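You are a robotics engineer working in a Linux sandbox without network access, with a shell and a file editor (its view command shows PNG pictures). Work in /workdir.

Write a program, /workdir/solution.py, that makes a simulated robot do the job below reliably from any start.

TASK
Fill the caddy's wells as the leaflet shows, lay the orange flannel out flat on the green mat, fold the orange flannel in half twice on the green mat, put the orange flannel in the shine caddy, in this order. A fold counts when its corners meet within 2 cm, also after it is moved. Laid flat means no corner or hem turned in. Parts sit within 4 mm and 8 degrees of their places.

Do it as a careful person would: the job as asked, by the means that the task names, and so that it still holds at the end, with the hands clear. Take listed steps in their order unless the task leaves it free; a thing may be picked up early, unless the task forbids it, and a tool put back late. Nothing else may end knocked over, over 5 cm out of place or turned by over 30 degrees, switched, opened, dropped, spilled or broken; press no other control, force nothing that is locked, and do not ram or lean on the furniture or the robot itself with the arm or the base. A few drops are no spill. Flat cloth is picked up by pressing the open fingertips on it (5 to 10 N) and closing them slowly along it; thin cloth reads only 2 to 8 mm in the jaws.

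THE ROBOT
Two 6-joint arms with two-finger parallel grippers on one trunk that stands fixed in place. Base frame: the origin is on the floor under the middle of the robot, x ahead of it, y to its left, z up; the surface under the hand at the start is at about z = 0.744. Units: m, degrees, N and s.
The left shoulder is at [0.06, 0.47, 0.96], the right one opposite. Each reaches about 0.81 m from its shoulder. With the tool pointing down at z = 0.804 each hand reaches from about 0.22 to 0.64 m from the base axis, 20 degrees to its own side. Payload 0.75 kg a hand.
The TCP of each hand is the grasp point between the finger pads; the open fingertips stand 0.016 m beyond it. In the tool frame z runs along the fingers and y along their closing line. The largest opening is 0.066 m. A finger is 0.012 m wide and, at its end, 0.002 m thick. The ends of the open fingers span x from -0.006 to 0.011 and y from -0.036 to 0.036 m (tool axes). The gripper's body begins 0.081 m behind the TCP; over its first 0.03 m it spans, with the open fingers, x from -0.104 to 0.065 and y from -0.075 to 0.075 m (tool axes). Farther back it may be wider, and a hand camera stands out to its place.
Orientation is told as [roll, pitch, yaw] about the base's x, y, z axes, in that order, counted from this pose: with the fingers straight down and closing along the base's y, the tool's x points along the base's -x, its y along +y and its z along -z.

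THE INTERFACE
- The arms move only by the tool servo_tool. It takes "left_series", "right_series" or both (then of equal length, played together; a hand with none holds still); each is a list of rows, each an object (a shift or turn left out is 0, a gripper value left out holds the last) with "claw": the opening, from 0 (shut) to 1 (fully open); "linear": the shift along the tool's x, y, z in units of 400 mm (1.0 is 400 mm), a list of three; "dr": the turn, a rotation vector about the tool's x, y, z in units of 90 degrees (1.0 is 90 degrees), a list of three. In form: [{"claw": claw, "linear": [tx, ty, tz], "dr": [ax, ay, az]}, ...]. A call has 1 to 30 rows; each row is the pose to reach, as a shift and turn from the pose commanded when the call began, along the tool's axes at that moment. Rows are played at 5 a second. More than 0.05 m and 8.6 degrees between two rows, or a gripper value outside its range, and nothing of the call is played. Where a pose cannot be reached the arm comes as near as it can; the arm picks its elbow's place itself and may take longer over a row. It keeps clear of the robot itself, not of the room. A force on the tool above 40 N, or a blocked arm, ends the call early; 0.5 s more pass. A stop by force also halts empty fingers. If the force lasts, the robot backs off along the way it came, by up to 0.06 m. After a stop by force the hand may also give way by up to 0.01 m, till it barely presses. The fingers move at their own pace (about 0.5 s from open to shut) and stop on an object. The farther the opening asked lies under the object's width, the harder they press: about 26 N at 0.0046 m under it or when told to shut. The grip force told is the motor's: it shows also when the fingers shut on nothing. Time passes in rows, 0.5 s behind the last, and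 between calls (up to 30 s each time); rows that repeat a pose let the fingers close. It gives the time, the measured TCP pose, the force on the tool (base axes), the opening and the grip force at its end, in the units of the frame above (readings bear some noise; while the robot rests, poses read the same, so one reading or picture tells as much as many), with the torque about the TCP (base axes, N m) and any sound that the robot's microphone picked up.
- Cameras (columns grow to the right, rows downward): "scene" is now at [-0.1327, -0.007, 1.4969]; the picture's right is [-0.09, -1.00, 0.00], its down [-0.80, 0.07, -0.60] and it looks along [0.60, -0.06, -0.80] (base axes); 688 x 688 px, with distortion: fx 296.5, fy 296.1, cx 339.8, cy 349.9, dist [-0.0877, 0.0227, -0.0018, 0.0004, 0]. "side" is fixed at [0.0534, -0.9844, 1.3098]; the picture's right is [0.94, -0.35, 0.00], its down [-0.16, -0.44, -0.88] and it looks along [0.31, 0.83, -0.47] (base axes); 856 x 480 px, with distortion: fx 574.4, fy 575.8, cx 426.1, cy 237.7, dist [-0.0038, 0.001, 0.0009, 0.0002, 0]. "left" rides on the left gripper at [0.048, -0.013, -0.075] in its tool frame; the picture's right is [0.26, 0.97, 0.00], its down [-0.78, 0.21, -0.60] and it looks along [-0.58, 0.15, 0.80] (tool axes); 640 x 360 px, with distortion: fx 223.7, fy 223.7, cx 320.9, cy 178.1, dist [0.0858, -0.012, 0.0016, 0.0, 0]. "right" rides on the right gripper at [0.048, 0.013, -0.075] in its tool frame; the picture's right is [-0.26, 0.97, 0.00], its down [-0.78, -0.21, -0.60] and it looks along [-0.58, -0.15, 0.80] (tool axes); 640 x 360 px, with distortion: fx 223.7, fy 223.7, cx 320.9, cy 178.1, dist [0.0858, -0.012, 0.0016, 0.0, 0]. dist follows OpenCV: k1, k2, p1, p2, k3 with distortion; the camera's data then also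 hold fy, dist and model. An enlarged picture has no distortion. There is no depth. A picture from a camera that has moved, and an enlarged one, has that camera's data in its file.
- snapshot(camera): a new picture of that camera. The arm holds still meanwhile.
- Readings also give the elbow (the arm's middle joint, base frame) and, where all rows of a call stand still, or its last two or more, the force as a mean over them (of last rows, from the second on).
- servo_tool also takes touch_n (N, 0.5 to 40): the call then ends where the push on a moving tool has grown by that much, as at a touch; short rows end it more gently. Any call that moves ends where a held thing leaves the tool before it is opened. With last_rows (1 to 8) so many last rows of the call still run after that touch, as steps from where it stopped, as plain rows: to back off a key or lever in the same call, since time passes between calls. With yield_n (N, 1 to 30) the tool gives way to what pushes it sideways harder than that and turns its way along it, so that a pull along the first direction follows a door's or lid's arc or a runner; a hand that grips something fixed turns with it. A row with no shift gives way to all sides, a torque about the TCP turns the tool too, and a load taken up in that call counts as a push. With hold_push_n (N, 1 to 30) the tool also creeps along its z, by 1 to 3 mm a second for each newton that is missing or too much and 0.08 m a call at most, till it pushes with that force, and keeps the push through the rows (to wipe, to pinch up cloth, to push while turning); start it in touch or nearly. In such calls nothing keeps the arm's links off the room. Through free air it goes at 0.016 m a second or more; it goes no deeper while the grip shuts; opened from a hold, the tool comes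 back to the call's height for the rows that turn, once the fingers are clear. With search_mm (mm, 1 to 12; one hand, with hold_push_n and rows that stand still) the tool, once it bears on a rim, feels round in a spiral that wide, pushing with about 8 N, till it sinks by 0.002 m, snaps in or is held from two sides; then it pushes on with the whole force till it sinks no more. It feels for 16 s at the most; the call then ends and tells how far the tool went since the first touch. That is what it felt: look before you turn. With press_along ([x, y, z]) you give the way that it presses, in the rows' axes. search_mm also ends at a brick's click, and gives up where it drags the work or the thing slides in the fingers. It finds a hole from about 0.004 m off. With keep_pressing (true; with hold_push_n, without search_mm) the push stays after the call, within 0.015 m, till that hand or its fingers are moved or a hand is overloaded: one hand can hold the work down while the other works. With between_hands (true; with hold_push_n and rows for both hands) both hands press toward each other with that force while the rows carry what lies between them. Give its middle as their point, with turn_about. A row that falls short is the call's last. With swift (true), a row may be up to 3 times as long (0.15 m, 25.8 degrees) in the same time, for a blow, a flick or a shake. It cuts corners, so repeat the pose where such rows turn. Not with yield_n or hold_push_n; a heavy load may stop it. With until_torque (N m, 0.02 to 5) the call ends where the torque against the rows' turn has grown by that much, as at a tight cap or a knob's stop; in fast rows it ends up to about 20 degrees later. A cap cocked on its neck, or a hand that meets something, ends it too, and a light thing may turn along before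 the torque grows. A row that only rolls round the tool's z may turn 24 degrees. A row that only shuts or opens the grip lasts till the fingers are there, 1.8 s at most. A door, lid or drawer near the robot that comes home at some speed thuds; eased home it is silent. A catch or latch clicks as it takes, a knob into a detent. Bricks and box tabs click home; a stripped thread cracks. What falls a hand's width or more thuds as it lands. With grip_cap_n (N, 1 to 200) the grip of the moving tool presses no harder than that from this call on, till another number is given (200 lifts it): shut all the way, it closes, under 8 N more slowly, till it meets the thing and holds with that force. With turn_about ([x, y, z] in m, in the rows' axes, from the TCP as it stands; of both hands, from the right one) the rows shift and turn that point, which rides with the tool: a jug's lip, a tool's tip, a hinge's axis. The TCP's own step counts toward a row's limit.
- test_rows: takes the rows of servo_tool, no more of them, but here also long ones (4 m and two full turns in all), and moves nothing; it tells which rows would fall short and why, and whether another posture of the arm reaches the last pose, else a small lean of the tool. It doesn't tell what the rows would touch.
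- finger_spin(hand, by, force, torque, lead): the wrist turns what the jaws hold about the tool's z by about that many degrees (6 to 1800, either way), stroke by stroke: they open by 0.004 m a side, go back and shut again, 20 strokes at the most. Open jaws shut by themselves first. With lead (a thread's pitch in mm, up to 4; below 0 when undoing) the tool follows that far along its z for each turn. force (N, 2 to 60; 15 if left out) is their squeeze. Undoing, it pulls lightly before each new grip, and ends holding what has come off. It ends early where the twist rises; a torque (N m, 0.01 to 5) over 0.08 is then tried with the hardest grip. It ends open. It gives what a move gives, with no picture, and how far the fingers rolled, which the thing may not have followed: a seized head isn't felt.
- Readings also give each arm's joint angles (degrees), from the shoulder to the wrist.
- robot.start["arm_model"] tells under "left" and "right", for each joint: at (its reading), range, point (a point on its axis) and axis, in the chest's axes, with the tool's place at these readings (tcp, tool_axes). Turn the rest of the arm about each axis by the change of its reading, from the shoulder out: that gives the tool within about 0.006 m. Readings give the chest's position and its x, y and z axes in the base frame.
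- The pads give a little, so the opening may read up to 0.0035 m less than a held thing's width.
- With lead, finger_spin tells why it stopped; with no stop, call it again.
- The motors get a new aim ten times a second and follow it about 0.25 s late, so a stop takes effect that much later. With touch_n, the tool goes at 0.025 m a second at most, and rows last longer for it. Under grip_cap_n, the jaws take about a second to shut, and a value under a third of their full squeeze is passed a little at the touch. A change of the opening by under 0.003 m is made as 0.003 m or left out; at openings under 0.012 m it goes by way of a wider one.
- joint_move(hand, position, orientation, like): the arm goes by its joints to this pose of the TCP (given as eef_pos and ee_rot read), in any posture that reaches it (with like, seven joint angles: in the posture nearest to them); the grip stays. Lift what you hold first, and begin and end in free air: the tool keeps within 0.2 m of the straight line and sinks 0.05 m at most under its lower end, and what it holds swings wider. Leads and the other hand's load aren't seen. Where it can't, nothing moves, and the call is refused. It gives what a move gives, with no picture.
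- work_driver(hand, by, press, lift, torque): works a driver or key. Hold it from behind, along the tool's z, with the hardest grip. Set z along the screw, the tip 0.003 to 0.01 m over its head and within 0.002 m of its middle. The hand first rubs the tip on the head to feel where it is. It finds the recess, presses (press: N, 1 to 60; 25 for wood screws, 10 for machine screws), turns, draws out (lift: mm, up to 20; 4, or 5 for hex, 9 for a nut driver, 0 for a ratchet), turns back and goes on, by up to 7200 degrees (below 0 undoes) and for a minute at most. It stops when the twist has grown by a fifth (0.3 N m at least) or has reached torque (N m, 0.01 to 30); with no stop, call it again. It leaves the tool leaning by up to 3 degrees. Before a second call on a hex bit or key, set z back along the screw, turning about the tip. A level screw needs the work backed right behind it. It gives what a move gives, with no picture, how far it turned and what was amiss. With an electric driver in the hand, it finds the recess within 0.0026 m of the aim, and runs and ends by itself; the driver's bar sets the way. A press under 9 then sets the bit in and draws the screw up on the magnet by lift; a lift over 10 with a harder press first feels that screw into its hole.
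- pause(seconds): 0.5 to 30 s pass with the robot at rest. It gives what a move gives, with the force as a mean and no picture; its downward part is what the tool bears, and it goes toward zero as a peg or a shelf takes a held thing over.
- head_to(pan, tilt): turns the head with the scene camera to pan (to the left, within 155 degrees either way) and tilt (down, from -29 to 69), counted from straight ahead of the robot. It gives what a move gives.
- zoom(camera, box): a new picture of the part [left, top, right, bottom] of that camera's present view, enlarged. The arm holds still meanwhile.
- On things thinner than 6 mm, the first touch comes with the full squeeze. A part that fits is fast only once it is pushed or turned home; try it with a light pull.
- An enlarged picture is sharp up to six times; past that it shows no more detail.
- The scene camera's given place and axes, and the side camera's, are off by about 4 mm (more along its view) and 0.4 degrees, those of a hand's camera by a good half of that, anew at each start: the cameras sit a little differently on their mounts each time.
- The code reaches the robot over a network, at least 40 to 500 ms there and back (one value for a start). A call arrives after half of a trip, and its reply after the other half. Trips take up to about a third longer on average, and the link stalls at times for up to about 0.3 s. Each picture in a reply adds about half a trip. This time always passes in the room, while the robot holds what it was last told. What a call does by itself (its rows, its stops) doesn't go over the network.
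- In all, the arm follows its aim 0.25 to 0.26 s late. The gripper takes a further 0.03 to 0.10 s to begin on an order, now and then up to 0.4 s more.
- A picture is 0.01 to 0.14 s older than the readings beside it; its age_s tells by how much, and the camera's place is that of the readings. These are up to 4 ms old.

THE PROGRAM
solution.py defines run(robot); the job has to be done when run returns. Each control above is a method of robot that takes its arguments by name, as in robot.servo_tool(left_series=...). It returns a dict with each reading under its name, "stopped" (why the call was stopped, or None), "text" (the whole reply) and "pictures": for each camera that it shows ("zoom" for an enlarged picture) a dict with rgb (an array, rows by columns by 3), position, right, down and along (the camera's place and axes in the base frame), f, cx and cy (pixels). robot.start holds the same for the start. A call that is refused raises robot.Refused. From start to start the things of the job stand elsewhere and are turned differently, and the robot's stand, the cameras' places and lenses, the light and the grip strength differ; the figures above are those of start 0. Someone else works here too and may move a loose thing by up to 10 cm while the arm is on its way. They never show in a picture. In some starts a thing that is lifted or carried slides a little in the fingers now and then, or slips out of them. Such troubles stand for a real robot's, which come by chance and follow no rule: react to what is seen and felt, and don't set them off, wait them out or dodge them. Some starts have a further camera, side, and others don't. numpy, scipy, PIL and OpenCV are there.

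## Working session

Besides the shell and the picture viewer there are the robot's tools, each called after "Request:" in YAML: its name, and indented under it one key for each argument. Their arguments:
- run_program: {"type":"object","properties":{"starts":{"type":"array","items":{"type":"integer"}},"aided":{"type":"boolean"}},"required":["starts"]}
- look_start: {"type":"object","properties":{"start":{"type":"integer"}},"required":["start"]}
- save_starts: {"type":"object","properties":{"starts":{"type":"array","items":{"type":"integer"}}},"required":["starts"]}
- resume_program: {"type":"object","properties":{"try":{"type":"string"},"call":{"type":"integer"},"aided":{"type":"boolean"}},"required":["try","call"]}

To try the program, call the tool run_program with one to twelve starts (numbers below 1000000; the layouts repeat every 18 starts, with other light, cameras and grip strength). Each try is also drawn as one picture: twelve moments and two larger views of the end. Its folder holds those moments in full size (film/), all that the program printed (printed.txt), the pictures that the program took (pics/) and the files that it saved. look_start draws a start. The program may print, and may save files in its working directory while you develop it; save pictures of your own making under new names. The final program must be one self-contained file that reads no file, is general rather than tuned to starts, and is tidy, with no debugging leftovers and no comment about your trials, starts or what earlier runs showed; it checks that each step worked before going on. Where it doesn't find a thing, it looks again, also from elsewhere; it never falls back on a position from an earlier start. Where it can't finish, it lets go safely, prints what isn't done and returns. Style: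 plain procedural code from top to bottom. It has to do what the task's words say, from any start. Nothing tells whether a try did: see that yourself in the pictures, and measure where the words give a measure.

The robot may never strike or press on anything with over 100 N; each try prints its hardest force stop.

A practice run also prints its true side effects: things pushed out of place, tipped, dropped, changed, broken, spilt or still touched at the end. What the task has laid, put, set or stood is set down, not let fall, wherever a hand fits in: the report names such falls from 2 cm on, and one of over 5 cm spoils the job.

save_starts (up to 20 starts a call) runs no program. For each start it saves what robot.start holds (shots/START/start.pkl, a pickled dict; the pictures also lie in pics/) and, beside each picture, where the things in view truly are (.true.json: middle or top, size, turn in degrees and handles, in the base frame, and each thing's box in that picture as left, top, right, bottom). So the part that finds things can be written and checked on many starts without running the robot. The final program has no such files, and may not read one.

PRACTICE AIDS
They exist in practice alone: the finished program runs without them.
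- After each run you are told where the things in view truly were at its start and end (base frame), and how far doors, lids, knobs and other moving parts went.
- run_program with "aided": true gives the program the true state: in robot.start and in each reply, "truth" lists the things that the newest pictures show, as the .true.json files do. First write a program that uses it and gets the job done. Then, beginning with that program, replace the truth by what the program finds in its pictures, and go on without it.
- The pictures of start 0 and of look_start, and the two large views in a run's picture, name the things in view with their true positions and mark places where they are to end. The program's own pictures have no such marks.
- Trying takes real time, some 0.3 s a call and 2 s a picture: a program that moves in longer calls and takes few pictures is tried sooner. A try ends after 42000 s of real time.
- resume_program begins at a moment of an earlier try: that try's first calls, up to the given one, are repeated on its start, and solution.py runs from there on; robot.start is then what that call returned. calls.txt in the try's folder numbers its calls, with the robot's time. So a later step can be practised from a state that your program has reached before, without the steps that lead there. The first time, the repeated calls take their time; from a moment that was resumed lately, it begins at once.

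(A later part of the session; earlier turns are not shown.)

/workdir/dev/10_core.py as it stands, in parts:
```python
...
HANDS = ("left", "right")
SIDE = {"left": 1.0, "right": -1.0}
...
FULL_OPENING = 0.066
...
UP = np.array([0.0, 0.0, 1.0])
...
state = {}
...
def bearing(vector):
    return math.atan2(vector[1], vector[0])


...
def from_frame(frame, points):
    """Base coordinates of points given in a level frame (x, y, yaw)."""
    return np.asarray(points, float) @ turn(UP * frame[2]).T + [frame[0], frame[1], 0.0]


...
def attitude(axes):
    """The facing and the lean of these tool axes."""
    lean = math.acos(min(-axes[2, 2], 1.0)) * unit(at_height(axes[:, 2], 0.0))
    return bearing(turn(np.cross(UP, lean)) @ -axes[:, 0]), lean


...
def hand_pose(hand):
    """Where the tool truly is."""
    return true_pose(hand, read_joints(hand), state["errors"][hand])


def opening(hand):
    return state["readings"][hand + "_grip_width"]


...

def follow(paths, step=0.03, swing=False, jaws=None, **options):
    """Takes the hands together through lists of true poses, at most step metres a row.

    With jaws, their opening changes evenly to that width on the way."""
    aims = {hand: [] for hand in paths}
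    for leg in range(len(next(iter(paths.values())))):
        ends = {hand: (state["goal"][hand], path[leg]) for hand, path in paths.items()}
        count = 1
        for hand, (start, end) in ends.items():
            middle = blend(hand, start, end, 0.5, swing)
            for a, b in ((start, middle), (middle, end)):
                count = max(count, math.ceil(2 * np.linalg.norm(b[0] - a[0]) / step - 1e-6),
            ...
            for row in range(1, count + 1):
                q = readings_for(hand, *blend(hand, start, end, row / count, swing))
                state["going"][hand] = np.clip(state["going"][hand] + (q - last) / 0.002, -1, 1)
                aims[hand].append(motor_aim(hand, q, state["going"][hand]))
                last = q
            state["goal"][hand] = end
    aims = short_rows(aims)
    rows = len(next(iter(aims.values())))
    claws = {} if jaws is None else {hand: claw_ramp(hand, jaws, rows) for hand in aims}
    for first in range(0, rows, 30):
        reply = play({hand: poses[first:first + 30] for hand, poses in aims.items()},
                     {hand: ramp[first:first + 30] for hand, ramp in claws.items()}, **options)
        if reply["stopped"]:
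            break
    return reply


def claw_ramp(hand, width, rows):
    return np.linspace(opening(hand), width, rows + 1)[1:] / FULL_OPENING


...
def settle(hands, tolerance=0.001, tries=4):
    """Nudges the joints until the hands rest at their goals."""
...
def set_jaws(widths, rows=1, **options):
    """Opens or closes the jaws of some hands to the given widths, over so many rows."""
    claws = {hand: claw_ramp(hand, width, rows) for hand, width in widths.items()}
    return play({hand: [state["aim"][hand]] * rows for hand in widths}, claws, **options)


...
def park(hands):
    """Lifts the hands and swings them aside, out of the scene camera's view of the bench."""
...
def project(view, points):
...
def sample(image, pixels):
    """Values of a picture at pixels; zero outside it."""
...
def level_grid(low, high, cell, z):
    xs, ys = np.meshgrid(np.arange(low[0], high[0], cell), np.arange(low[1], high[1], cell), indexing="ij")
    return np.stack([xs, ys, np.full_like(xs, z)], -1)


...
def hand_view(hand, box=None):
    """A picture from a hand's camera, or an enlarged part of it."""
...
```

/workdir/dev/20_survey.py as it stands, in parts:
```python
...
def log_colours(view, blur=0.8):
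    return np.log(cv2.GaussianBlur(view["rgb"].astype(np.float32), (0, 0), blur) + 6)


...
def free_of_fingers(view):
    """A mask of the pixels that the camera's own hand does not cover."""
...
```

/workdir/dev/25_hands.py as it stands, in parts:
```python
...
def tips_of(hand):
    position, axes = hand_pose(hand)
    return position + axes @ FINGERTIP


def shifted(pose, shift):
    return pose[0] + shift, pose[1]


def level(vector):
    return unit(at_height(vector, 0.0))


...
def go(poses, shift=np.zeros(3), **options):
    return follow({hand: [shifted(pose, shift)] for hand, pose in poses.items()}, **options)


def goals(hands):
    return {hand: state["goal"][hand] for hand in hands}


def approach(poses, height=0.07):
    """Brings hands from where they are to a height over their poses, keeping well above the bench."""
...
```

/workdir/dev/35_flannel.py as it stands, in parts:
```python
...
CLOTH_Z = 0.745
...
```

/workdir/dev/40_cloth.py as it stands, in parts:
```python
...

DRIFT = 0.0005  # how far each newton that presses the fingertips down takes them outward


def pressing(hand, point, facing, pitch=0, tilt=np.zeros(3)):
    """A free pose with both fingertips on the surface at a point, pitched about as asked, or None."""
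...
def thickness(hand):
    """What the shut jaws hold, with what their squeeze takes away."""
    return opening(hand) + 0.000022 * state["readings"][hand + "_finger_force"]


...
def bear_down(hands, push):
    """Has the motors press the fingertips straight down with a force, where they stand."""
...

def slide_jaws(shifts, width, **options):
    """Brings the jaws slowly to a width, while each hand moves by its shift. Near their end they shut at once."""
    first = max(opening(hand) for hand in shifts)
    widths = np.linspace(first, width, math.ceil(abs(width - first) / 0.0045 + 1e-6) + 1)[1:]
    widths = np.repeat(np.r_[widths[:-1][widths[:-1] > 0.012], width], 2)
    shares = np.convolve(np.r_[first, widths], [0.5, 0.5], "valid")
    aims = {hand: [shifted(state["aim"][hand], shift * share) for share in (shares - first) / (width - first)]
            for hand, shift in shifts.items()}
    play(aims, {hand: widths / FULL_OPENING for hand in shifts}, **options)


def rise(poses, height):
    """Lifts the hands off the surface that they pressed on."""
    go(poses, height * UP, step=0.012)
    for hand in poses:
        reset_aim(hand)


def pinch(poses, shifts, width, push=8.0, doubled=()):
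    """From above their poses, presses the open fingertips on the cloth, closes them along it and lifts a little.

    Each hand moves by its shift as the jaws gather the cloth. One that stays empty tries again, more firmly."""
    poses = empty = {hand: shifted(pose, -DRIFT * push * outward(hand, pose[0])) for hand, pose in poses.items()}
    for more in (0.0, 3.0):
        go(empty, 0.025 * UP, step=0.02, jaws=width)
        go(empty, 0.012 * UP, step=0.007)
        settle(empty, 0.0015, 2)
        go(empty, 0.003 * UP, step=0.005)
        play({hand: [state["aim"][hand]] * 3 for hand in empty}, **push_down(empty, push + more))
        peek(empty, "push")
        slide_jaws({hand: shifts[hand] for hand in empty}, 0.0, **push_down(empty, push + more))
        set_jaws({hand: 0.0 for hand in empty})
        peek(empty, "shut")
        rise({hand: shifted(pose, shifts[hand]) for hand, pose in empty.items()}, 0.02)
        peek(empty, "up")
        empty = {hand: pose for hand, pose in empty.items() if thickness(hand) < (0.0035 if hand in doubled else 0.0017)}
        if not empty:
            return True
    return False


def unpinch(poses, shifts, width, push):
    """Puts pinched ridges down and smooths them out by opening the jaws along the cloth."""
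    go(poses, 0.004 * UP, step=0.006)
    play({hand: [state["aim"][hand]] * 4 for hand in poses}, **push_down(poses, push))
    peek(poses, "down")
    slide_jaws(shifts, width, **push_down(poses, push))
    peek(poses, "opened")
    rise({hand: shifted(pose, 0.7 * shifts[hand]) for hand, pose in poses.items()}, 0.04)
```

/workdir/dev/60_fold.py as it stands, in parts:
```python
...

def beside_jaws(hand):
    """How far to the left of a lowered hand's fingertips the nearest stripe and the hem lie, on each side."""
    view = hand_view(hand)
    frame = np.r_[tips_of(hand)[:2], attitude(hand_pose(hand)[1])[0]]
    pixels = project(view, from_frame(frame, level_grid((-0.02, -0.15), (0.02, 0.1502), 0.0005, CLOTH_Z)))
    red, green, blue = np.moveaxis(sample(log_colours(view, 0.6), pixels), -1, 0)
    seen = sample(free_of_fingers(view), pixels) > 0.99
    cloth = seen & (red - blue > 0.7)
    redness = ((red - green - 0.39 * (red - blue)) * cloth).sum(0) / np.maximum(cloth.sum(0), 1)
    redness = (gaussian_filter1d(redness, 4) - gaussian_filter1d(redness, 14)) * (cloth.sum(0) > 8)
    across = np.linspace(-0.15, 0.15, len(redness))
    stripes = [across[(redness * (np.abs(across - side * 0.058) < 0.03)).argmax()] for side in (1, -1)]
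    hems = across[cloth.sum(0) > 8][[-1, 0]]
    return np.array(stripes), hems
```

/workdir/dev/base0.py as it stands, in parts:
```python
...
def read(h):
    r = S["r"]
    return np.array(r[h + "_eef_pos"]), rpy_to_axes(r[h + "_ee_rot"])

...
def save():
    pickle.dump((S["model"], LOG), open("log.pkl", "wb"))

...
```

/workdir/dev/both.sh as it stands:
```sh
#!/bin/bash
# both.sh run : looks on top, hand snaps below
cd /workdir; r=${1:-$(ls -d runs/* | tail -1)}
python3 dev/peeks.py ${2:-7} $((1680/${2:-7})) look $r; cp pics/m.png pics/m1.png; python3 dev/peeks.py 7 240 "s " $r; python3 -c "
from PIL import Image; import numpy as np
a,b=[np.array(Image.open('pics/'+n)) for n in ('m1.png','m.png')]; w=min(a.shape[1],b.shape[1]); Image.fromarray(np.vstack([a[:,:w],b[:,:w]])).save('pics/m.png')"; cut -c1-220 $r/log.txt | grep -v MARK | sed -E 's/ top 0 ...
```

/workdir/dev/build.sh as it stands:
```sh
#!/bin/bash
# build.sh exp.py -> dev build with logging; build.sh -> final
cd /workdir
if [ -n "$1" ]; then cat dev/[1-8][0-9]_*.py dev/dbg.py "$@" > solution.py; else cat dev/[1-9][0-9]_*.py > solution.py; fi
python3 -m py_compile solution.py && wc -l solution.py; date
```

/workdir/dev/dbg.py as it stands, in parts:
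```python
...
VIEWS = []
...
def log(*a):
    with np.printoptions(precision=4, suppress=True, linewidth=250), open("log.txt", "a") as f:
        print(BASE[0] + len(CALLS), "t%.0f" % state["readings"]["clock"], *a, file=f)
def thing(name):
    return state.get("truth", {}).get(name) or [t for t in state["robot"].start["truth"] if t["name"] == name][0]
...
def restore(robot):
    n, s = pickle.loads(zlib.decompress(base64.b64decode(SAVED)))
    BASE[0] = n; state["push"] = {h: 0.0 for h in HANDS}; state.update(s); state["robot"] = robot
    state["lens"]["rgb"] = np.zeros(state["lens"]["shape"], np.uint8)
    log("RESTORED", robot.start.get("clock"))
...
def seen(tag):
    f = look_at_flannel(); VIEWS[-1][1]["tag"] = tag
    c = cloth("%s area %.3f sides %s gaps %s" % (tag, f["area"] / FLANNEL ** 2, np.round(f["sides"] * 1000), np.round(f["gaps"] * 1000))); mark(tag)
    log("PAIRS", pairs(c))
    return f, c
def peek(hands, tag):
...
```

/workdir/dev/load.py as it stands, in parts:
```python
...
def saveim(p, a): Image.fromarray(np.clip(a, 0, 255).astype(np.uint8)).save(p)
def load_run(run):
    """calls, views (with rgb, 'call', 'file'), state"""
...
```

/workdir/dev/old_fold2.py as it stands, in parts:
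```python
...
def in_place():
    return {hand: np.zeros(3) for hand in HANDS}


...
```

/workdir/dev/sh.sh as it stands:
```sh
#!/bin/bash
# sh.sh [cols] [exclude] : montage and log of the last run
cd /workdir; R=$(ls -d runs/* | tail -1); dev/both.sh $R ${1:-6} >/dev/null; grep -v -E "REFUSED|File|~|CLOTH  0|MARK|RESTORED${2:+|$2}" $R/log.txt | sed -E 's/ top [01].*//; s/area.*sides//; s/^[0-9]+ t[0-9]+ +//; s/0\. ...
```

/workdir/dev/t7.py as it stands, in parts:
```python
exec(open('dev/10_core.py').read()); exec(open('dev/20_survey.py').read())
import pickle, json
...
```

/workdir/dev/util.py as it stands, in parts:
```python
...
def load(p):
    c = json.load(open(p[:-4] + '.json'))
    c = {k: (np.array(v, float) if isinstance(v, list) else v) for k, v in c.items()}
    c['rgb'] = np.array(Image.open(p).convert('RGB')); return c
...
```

Request:
resume_program:
  try: "034_start12"
  call: 388
  aided: true

```text
start 12: the program ran to its end; ended at 780 s after 53 calls; force stops 0; side effects: none; picture: runs/056_start12/film.png
truly, at the start (base frame, m): wax tin middle [0.24, 0.217, 0.753], turned 143.0 degrees; dauber middle [0.265, 0.424, 0.779], turned 169.0 degrees; cream jar middle [0.317, 0.267, 0.764], turned -90.0 degrees; edge dye bottle middle [0.333, 0.174, 0.777], turned -100.0 degrees; orange flannel middle [0.496, 0.279, 0.756], its own corners [[0.525, 0.268, 0.741], [0.498, 0.177, 0.741], [0.547, 0.194, 0.744], [0.43, 0.31, 0.741]], 29% lying open; green mat top [0.395, -0.085, 0.744], turned -90.0 degrees; caddy top [0.425, -0.41, 0.746], turned -90.0 degrees; steel shank middle [0.33, 0.523, 0.76], turned 0.0 degrees; heel dowel middle [0.423, 0.525, 0.769], turned 0.0 degrees; heel dowel middle [0.468, 0.525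, 0.769], turned 0.0 degrees; cork filler middle [0.397, 0.586, 0.76], turned 0.0 degrees; rubber top piece middle [0.294, 0.585, 0.762], turned 0.0 degrees
truly, at the end (base frame, m): wax tin middle [0.28, -0.327, 0.759], turned 19.0 degrees; dauber middle [0.28, -0.39, 0.785], turned 131.0 degrees; cream jar middle [0.279, -0.447, 0.77], turned 111.0 degrees; edge dye bottle middle [0.279, -0.505, 0.783], turned 118.0 degrees; orange flannel middle [0.39, -0.019, 0.752], its own corners [[0.48, -0.007, 0.752], [0.46, 0.002, 0.752], [0.48, -0.033, 0.747], [0.492, -0.033, 0.745]], 28% lying open; green mat top [0.395, -0.085, 0.744], turned -90.0 degrees; caddy top [0.424, -0.41, 0.746], turned -90.0 degrees; rubber top piece middle [0.294, 0.585, 0.762], turned 0.0 degrees; dark heel lift middle [0.294, 0.673, 0.761], turned 0.0 degrees; cork filler middle [0.397, 0.586, 0.76], turned 0.0 degrees; dark heel lift middle [0.394, 0.673, 0.761], turned 0.0 degrees; steel shank middle [0.33, 0.523, 0.76], turned 0.0 degrees; parts board middle [0.395, 0.665, 0.756], turned -90.0 degrees; heel dowel middle [0.423, 0.525, 0.769], turned 0.0 degrees; leather sole middle [0.395, 0.773, 0.768], turned 0.0 degrees; heel dowel middle [0.468, 0.525, 0.769], turned 0.0 degrees
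```

```bash
cd /workdir && dev/sh.sh 7 " laid"
```

```text
CLOTH look [272. 273. 277. 273.] gaps [1. 3. 1. 0.] .98 [[.233, .078, .747], [.505, .074, .746], [.502, -.201, .747], [.227, -.193, .745]]
PAIRS [271. 272. 275. 275. 385. 388.]
touch left [.3696 .0598 .7646] miss [1.4 1.6 .3] [-.1 -.2 .3] F [2.5, -1.6, 4.3] w .0422 .9
touch right [ .3684 -.1716 .765 ] miss [2.4 .5 .7] [ .4 -.2 -.6] F [-5.8, -5.0, 4.6] w .0444 .3
0press l miss [1.4 1.8 .3] roll .2 stripes [ 74. -76.] d -1.0 G -.0 hems [ 54. -36.] t 42.3 [-2.7, 2.9, 1.4]
0press r miss [2.2 .5 .5] roll -.3 stripes [ 78.5 -74.5] d 2.0 G -3.0 hems [ 34. -64.] t 44.2 [-1.7, -.8, 11.5]
0shut l miss [1.3 1.2 .2] roll .0 stripes [ 57. -59.] d -1.0 G 34.0 hems [ 55. -61.] t 9.5 [-3.7, 4.0, 9.7]
0shut r miss [2. 0. .3] roll -.2 stripes [ 56.5 -45.5] d 5.5 G 48.0 hems [ 60. -64.] t 2.9 [-.3, -.3, 11.9]
thick [.0094348, .002915]
CLOTH hang .1 [[.562, .08, .773], [.589, .069, .789], [.558, -.196, .791], [.556, -.19, .774]]
CLOTH look fold1 [279. 138. 276. 132.] gaps [1. 1. 8. 4.] .49 [[.459, .08, .749], [.451, .078, .75], [.441, -.198, .749], [.455, -.194, .748]]
PAIRS [ 8. 15. 272. 274. 276. 279.]
touch right [ .4438 -.0519 .7661] miss [1.4 1.2 2.6] [ .2 -.1 -.4] F [-7.7, -9.6, 2.0] w .044 .0
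touch left [ .3388 -.0519 .7663] miss [1. .1 2.1] [-.3 -.3 .2] F [-2.4, 12.3, 3.3] w .0444 .0
0press r miss [1.7 1.8 1.1] roll .3 stripes [ 7.5 -83.5] d -6.5 G -4.0 hems [ 40. -66.] t 44.0 [2.6, 4.4, 1.5]
0press l miss [-.5 -.2 1. ] roll -1.4 stripes [ 87.5 -88. ] d -.2 G -25.5 hems [ 58. -24.] t 44.0 [2.2, 1.3, 12.6]
0shut r miss [-.2 1.5 1. ] roll -.3 stripes [ 51. -68.5] d -8.7 G 3.5 hems [ 60. -66.] t 7.0 [-1.2, -2.7, 11.3]
0shut l miss [-1.7 .3 .4] roll -1.6 stripes [ 57. -35.] d 11.0 G 58.0 hems [ 76. -79.] t 5.4 [2.2, -3.2, 14.5]
thick [.0027326, .0038304]
CLOTH hang .11 [[.552, .081, .781], [.559, .114, .798], [.543, .053, .786], [.552, .042, .792]]
CLOTH look fold2 [143. 165. 142. 128.] gaps [15. 15. 8. 8.] .28 [[.48, -.007, .752], [.46, .002, .752], [.48, -.033, .747], [.492, -.033, .745]]
PAIRS [12. 22. 26. 29. 41. 48.]
```

View /workdir/pics/m.png

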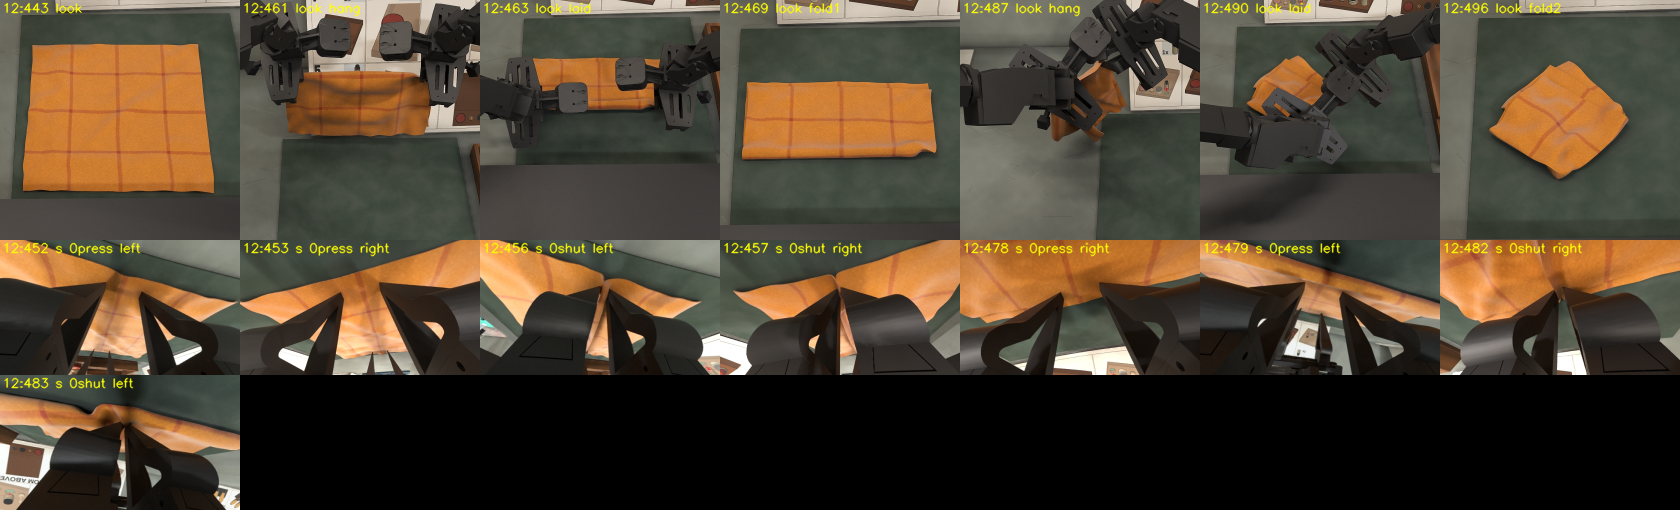

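```bash
cd /workdir && sed -i 's/s\/0\\.(\[0-9\])\/.\\1\/g/s\/\\b0\\.([0-9])\/.\\1\/g/' dev/sh.sh && cat dev/sh.sh | tail -1; grep -h -E "CLOTH look fold" runs/0{15,23,35,36,41,42,43,46,47,49,55,56}*/log.txt | sed -E 's/.*look (fold.).*sides (\[[^]]*\]) gaps.*top ([0-9.]+).*/\1 \2 \3/' | tr '\n' ';'; python3 -c "
from PIL import Image
ims=[Image.open('runs/056_start12/pics/%d_%s.png'%a) for a in ((452,'left'),(456,'left'),(457,'right'),(483,'left'))]
m=Image.new('RGB',(1680,420))
for k,i in enumerate(ims): m.paste(i.crop((200,20,440,260)).resize((420,420),Image.LANCZOS),(420*k,0))
z=Image.open('runs/056_start12/pics/461_zoom.png').crop((140,160,540,420)).resize((840,546),Image.LANCZOS)
y=Image.open('runs/056_start12/pics/469_zoom.png').crop((40,180,660,520)).resize((840,460),Image.LANCZOS)
M=Image.new('RGB',(1680,966)); M.paste(m,(0,0)); M.paste(z,(0,420)); M.paste(y,(840,420)); M.save('pics/m.png')"
```

```text
cd /workdir; R=$(ls -d runs/* | tail -1); dev/both.sh $R ${1:-6} >/dev/null; grep -v -E "REFUSED|File|~|CLOTH  0|MARK|RESTORED${2:+|$2}" $R/log.txt | sed -E 's/ top [01].*//; s/area.*sides//; s/^[0-9]+ t[0-9]+ +//; s/\b0\.([0-9])/.\1/g; s/  +/ /g'
fold1 [274. 141. 279. 140.] 0.76;fold2 [189. 142. 184. 129.] 0.796;fold1 [273. 134. 282. 137.] 0.76;fold2 [152. 128. 145. 159.] 0.763;fold1 [283. 135. 281. 136.] 0.759;fold2 [144. 154. 139. 147.] 0.762;fold2 [164. 145. 139. 136.] 0.766;fold1 [279. 138. 278. 142.] 0.762;fold1 [286. 136. 278. 140.] 0.757;fold2 [152. 139. 145. 152.] 0.768;fold1 [281. 136. 278. 135.] 0.763;fold1 [278. 127. 280. 126.] 0.773;fold1 [276. 123. 280. 133.] 0.76;fold1 [279. 131. 279. 129.] 0.771;fold1 [278. 133. 267. 138.] 0.766;fold2 [ 79. 124. 174. 149.] 0.807;fold1 [279. 138. 276. 132.] 0.764;fold2 [143. 165. 142. 128.] 0.77;
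```

View /workdir/pics/m.png

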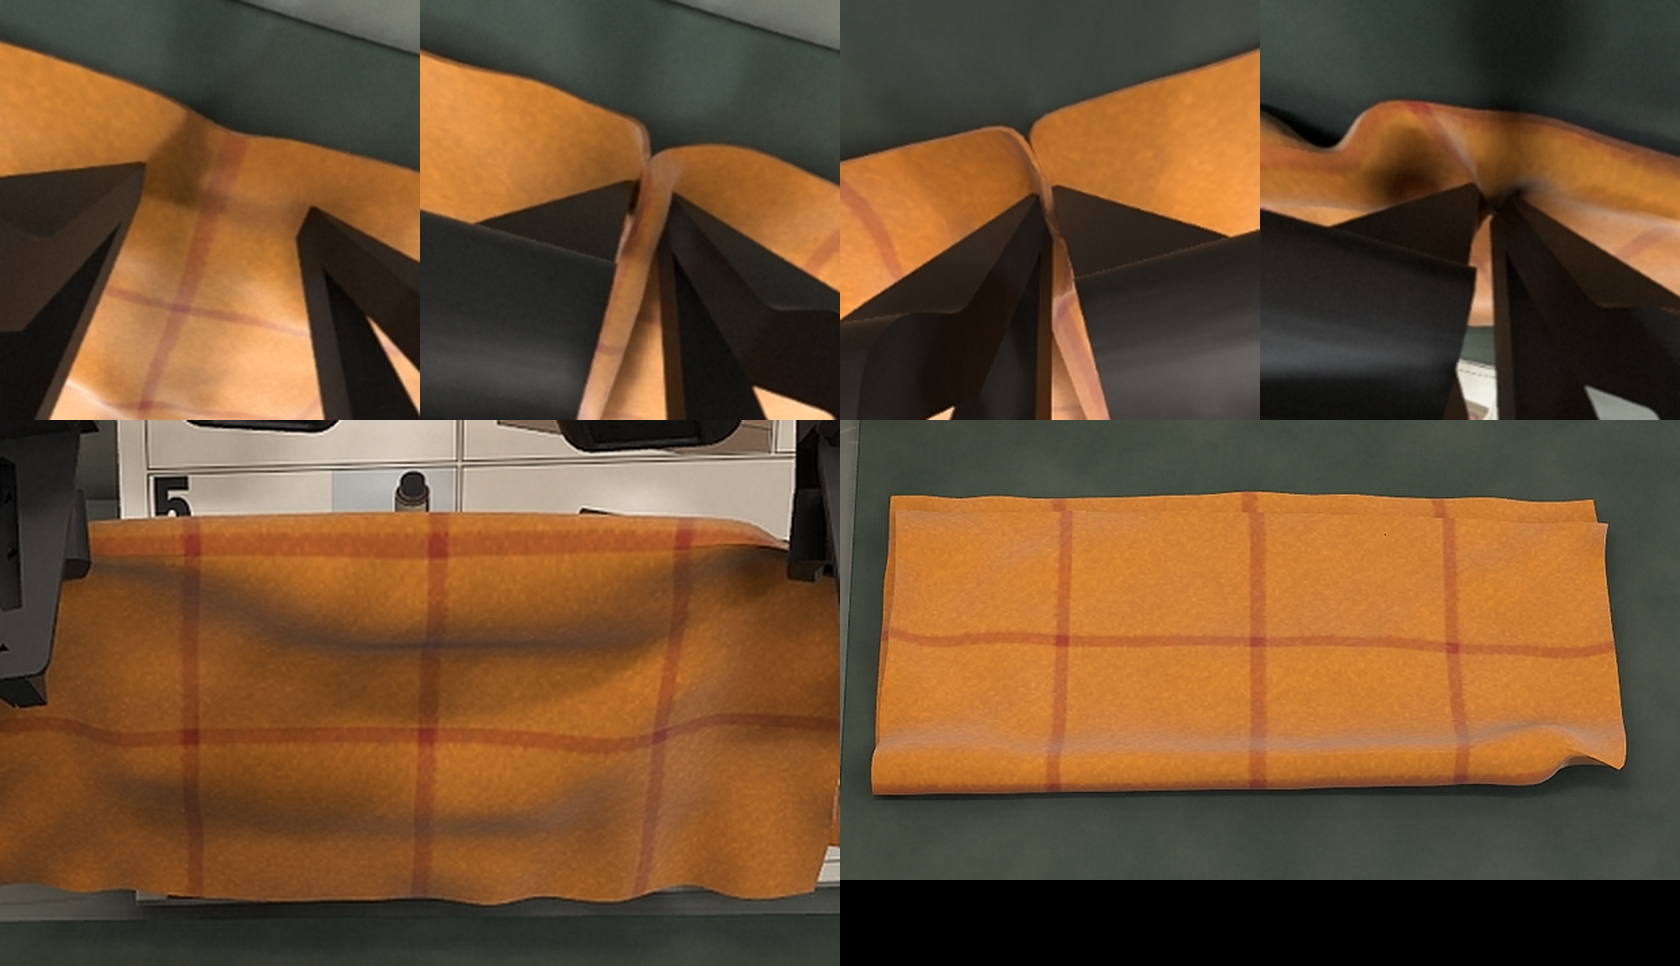

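```bash
cd /workdir && python3 - <<'E'
exec(open('dev/load.py').read())
# shading of a nearly flat cloth, rectified and high-passed, and hem profiles
calls,views,st=load_run('runs/056_start12'); state.update(st)
v=[v for v in views if v.get('tag')=='look'][0]
g=level_grid((0.22,-0.21),(0.52,0.09),0.0005,CLOTH_Z)
c=sample(log_colours(v,0.8),project(v,g)); L=c[...,0]
hp=cv2.GaussianBlur(L,(0,0),3)-cv2.GaussianBlur(L,(0,0),20)
a=np.clip(128+hp*4000,0,255)[::-1,::-1]
v=[v for v in views if v.get('tag')=='look hang'][0]
h=cv2.resize(v['rgb'][330:400,150:530],None,fx=2.8,fy=2.8,interpolation=cv2.INTER_CUBIC)
calls,views,st=load_run('runs/054_start12')
z=[v for v in views if v.get('tag','').startswith('s up')]
z=np.hstack([cv2.resize(v['rgb'],(532,int(532*v['rgb'].shape[0]/v['rgb'].shape[1]))) for v in z])
M=np.zeros((600,1670,3)); M[:a.shape[0],:a.shape[1]]=a[:600,:600,None]; M[:h.shape[0],606:606+h.shape[1]]=h; M[200:200+z.shape[0],606:606+z.shape[1]]=z[:400]
saveim('pics/m.png',M)
E
```

```text
(no output)
```

View /workdir/pics/m.png

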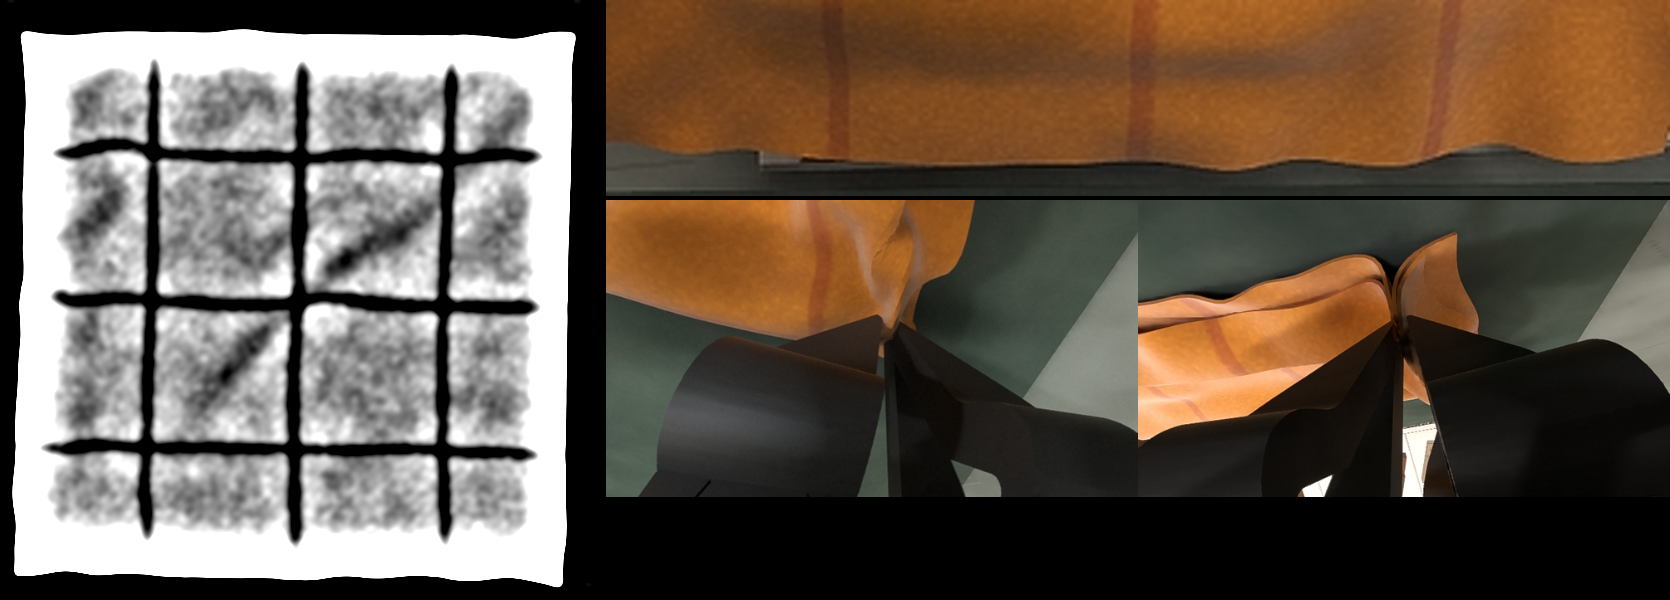

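```bash
cd /workdir && python3 - <<'E'
s=open('dev/40_cloth.py').read()
a=s.index('def rise(')
s=s[:a]+'''def rise(poses, height):
    """Lifts the hands off the surface that they pressed on."""
    bear_down(poses, 0.0)
    go(poses, height * UP, step=0.012)


def press(poses, push):
    """Sets the fingertips down exactly, from just above, and presses."""
    go(poses, 0.008 * UP, step=0.008)
    settle(poses, 0.0008, 3)
    go(poses, step=0.004)
    bear_down(poses, push)


def pinch(poses, shifts, width, push=8.0, doubled=()):
    """From above their poses, presses the open fingertips on the cloth, closes them along it and lifts a little.

    Each hand moves by its shift as the jaws gather the cloth. One that stays empty tries again, more firmly."""
    empty = poses
    for more in (0.0, 3.0):
        go(empty, 0.025 * UP, step=0.02, jaws=width)
        press(empty, push + more)
        peek(empty, "push")
        slide_jaws({hand: shifts[hand] for hand in empty}, 0.0)
        peek(empty, "shut")
        rise(goals(empty), 0.02)
        peek(empty, "up")
        empty = {hand: pose for hand, pose in empty.items() if thickness(hand) < (0.0035 if hand in doubled else 0.0017)}
        if not empty:
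            return True
    return False


def unpinch(poses, shifts, width, push):
    """Puts pinched ridges down and smooths them out by opening the jaws along the cloth."""
    press(poses, push)
    peek(poses, "down")
    slide_jaws(shifts, width)
    peek(poses, "opened")
    rise(goals(poses), 0.04)
'''
a,b=s.index('def slide_jaws('),s.index('def rise(')
s=s[:a]+'''def slide_jaws(shifts, width):
    """Brings the jaws slowly to a width, while each hand moves by its shift. Near their end they shut at once."""
    first = max(opening(hand) for hand in shifts)
    widths = np.linspace(first, width, math.ceil(abs(width - first) / 0.0045 + 1e-6) + 1)[1:]
    widths = np.repeat(np.r_[widths[:-1][widths[:-1] > 0.012], width], 2)
    shares = (np.convolve(np.r_[first, widths], [0.5, 0.5], "valid") - first) / (width - first)
    follow({hand: [shifted(state["goal"][hand], shift * share) for share in shares] for hand, shift in shifts.items()},
           widths=widths)
    set_jaws({hand: width for hand in shifts})


'''+s[b:]
s=s.replace('''DRIFT = 0.0005  # how far each newton that presses the fingertips down takes them outward


''','\n')
open('dev/40_cloth.py','w').write(s)
s=open('dev/10_core.py').read()
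s=s.replace('''def follow(paths, step=0.03, swing=False, jaws=None, **options):''','''def follow(paths, step=0.03, swing=False, jaws=None, widths=None, **options):''')
s=s.replace('''With jaws, their opening changes evenly to that width on the way."""''','''With jaws, their opening changes evenly to that width on the way; widths gives an opening for each row."""''')
s=s.replace('''    claws = {} if jaws is None else {hand: claw_ramp(hand, jaws, rows) for hand in aims}
''','''    claws = {} if jaws is None else {hand: claw_ramp(hand, jaws, rows) for hand in aims}
    if widths is not None:
        claws = {hand: np.r_[widths, [widths[-1]] * rows][:rows] / FULL_OPENING for hand in aims}
''')
open('dev/10_core.py','w').write(s)
s=open('dev/60_fold.py').read()
s=s[:s.index('def beside_jaws')]+'''def in_place(hands):
    return {hand: np.zeros(3) for hand in hands}


def hems_beside(hand):
    """How far the flannel reaches to the left and to the right of a hand that has lifted a ridge of it a little."""
    view = hand_view(hand)
    frame = np.r_[tips_of(hand)[:2], attitude(hand_pose(hand)[1])[0]]
    pixels = project(view, from_frame(frame, level_grid((-0.03, -0.15), (0.03, 0.1502), 0.0005, CLOTH_Z + 0.002)))
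    red, _, blue = np.moveaxis(sample(log_colours(view, 0.6), pixels), -1, 0)
    cloth = (sample(free_of_fingers(view), pixels) > 0.99) & (red - blue > 0.6)
    return np.abs(np.linspace(-0.15, 0.15, cloth.shape[1])[cloth.sum(0) > 6][[-1, 0]])
'''
open('dev/60_fold.py','w').write(s)
E
cat > dev/e30.py <<'E'

def measure(tag, c0):
    s = tag
    for hand in HANDS:
        h = hems_beside(hand); VIEWS[-1][1]["tag"] = "s " + tag + " " + hand
        c = np.array(thing("orange flannel")["own_corners"]) + np.r_[state["mat"][:2] - thing("green mat")["top"][:2], 0]
        t = tips_of(hand); a, b = (c[0], c[1]) if hand == "left" else (c[3], c[2])
        near, far = np.linalg.norm(a - t), np.linalg.norm(b - t)
        h = h if hand == "right" else h[::-1]
        s += " | %s t%.1f cam far-near %.1f true %.1f sum %.0f" % (hand[0], 1000 * thickness(hand), 1000 * (h[1] - h[0]), 1000 * (far - near), 1000 * (far + near))
    log(s)

@guarded
def run(robot):
    restore(robot)
    f, c = seen("look")
    first = True
    for off, width in ((-4, .044), (-8, .044), (-12, .044), (4, .044), (-4, .056), (-8, .056), (0, .056), (-4, .044)):
        ends = {"left": (c[0] + c[1]) / 2, "right": (c[2] + c[3]) / 2}
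        across = level(ends["left"] - ends["right"]); ahead = np.cross(across, UP)
        poses = {hand: pressing(hand, ends[hand] - 0.022 * SIDE[hand] * across + off / 1000 * ahead, bearing(-SIDE[hand] * across), 10) for hand in HANDS}
        if first: approach(poses)
        first = False
        pinch(poses, in_place(HANDS), width, 8.0)
        measure("off %d w %.3f flat %.0f %.0f" % (off, width, 1000 * np.linalg.norm(c[0] - c[1]), 1000 * np.linalg.norm(c[2] - c[3])), c)
        unpinch(poses, in_place(HANDS), width + 0.008, 6.0)
        hand_view("left")
        c = np.array(thing("orange flannel")["own_corners"]) + np.r_[state["mat"][:2] - thing("green mat")["top"][:2], 0]
    park(HANDS); seen("look end")
E
dev/build.sh dev/_flat12.py dev/e30.py
```

```text
2008 solution.py
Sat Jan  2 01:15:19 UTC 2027
```

Request:
resume_program:
  try: "034_start12"
  call: 388
  aided: true

```text
start 12: the program ran to its end; ended at 1096 s after 198 calls; force stops 0; side effects: none; picture: runs/057_start12/film.png
truly, at the start (base frame, m): wax tin middle [0.24, 0.217, 0.753], turned 143.0 degrees; dauber middle [0.265, 0.424, 0.779], turned 169.0 degrees; cream jar middle [0.317, 0.267, 0.764], turned -90.0 degrees; edge dye bottle middle [0.333, 0.174, 0.777], turned -100.0 degrees; orange flannel middle [0.496, 0.279, 0.756], its own corners [[0.525, 0.268, 0.741], [0.498, 0.177, 0.741], [0.547, 0.194, 0.744], [0.43, 0.31, 0.741]], 29% lying open; green mat top [0.395, -0.085, 0.744], turned -90.0 degrees; caddy top [0.425, -0.41, 0.746], turned -90.0 degrees; steel shank middle [0.33, 0.523, 0.76], turned 0.0 degrees; heel dowel middle [0.423, 0.525, 0.769], turned 0.0 degrees; heel dowel middle [0.468, 0.525, 0.769], turned 0.0 degrees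; cork filler middle [0.397, 0.586, 0.76], turned 0.0 degrees; rubber top piece middle [0.294, 0.585, 0.762], turned 0.0 degrees
truly, at the end (base frame, m): wax tin middle [0.28, -0.327, 0.759], turned 19.0 degrees; dauber middle [0.28, -0.39, 0.785], turned 131.0 degrees; cream jar middle [0.279, -0.447, 0.77], turned 111.0 degrees; edge dye bottle middle [0.279, -0.505, 0.783], turned 118.0 degrees; orange flannel middle [0.315, -0.068, 0.747], its own corners [[0.19, 0.072, 0.743], [0.461, 0.052, 0.746], [0.415, -0.22, 0.746], [0.186, -0.196, 0.741]], 91% lying open; green mat top [0.395, -0.085, 0.744], turned -90.0 degrees; caddy top [0.424, -0.41, 0.746], turned -90.0 degrees; rubber top piece middle [0.294, 0.585, 0.762], turned 0.0 degrees; dark heel lift middle [0.294, 0.673, 0.761], turned 0.0 degrees; dark heel lift middle [0.394, 0.673, 0.761], turned 0.0 degrees; cork filler middle [0.397, 0.586, 0.76], turned 0.0 degrees; steel shank middle [0.33, 0.523, 0.76], turned 0.0 degrees; parts board middle [0.395, 0.665, 0.756], turned -90.0 degrees; heel dowel middle [0.423, 0.525, 0.769], turned 0.0 degrees; leather sole middle [0.395, 0.773, 0.768], turned 0.0 degrees; heel dowel middle [0.468, 0.525, 0.769], turned 0.0 degrees
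```

```bash
cd /workdir && dev/sh.sh 7 " laid| push| shut| up| opened"
```

```text
CLOTH look [272. 273. 277. 273.] gaps [1. 3. 1. 0.] .98 [[.233, .078, .747], [.505, .074, .746], [.502, -.201, .747], [.227, -.193, .745]]
PAIRS [271. 272. 275. 275. 385. 388.]
off -4 w .044 flat 272 275 | l t2.7 cam far-near -.5 true 1.0 sum 243 | r t2.5 cam far-near -2.0 true -1.2 sum 248
off -8 w .044 flat 269 267 | l t2.7 cam far-near -2.0 true 1.7 sum 244 | r t2.6 cam far-near -2.5 true -.8 sum 245
STOPPED servo_tool stopped in row 13 (right hand): the held thing left the tool; the commanded pose is now the measured one
off -12 w .044 flat 269 266 | l t2.6 cam far-near 4.5 true 4.3 sum 246 | r t2.7 cam far-near 25.0 true 27.2 sum 247
off 4 w .044 flat 271 258 | l t2.6 cam far-near -4.5 true 2.6 sum 247 | r t2.7 cam far-near -24.5 true -25.3 sum 245
off -4 w .056 flat 268 260 | l t2.7 cam far-near 1.5 true 4.3 sum 219 | r t3.6 cam far-near -.5 true .2 sum 221
off -8 w .056 flat 273 260 | l t2.8 cam far-near 9.5 true 11.4 sum 228 | r t3.4 cam far-near -.5 true 1.6 sum 219
off 0 w .056 flat 270 218 | l t2.3 cam far-near 2.5 true 4.3 sum 224 | r t3.5 cam far-near -1.5 true .9 sum 192
off -4 w .044 flat 272 232 | l t2.7 cam far-near 4.0 true 5.4 sum 248 | r t3.3 cam far-near 24.5 true 26.4 sum 219
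CLOTH look end [265. 244. 281. 201.] gaps [6. 9. 1. 1.] .91 [[.19, .072, .743], [.461, .052, .746], [.415, -.22, .746], [.186, -.196, .741]]
PAIRS [230. 268. 272. 276. 369. 370.]
```

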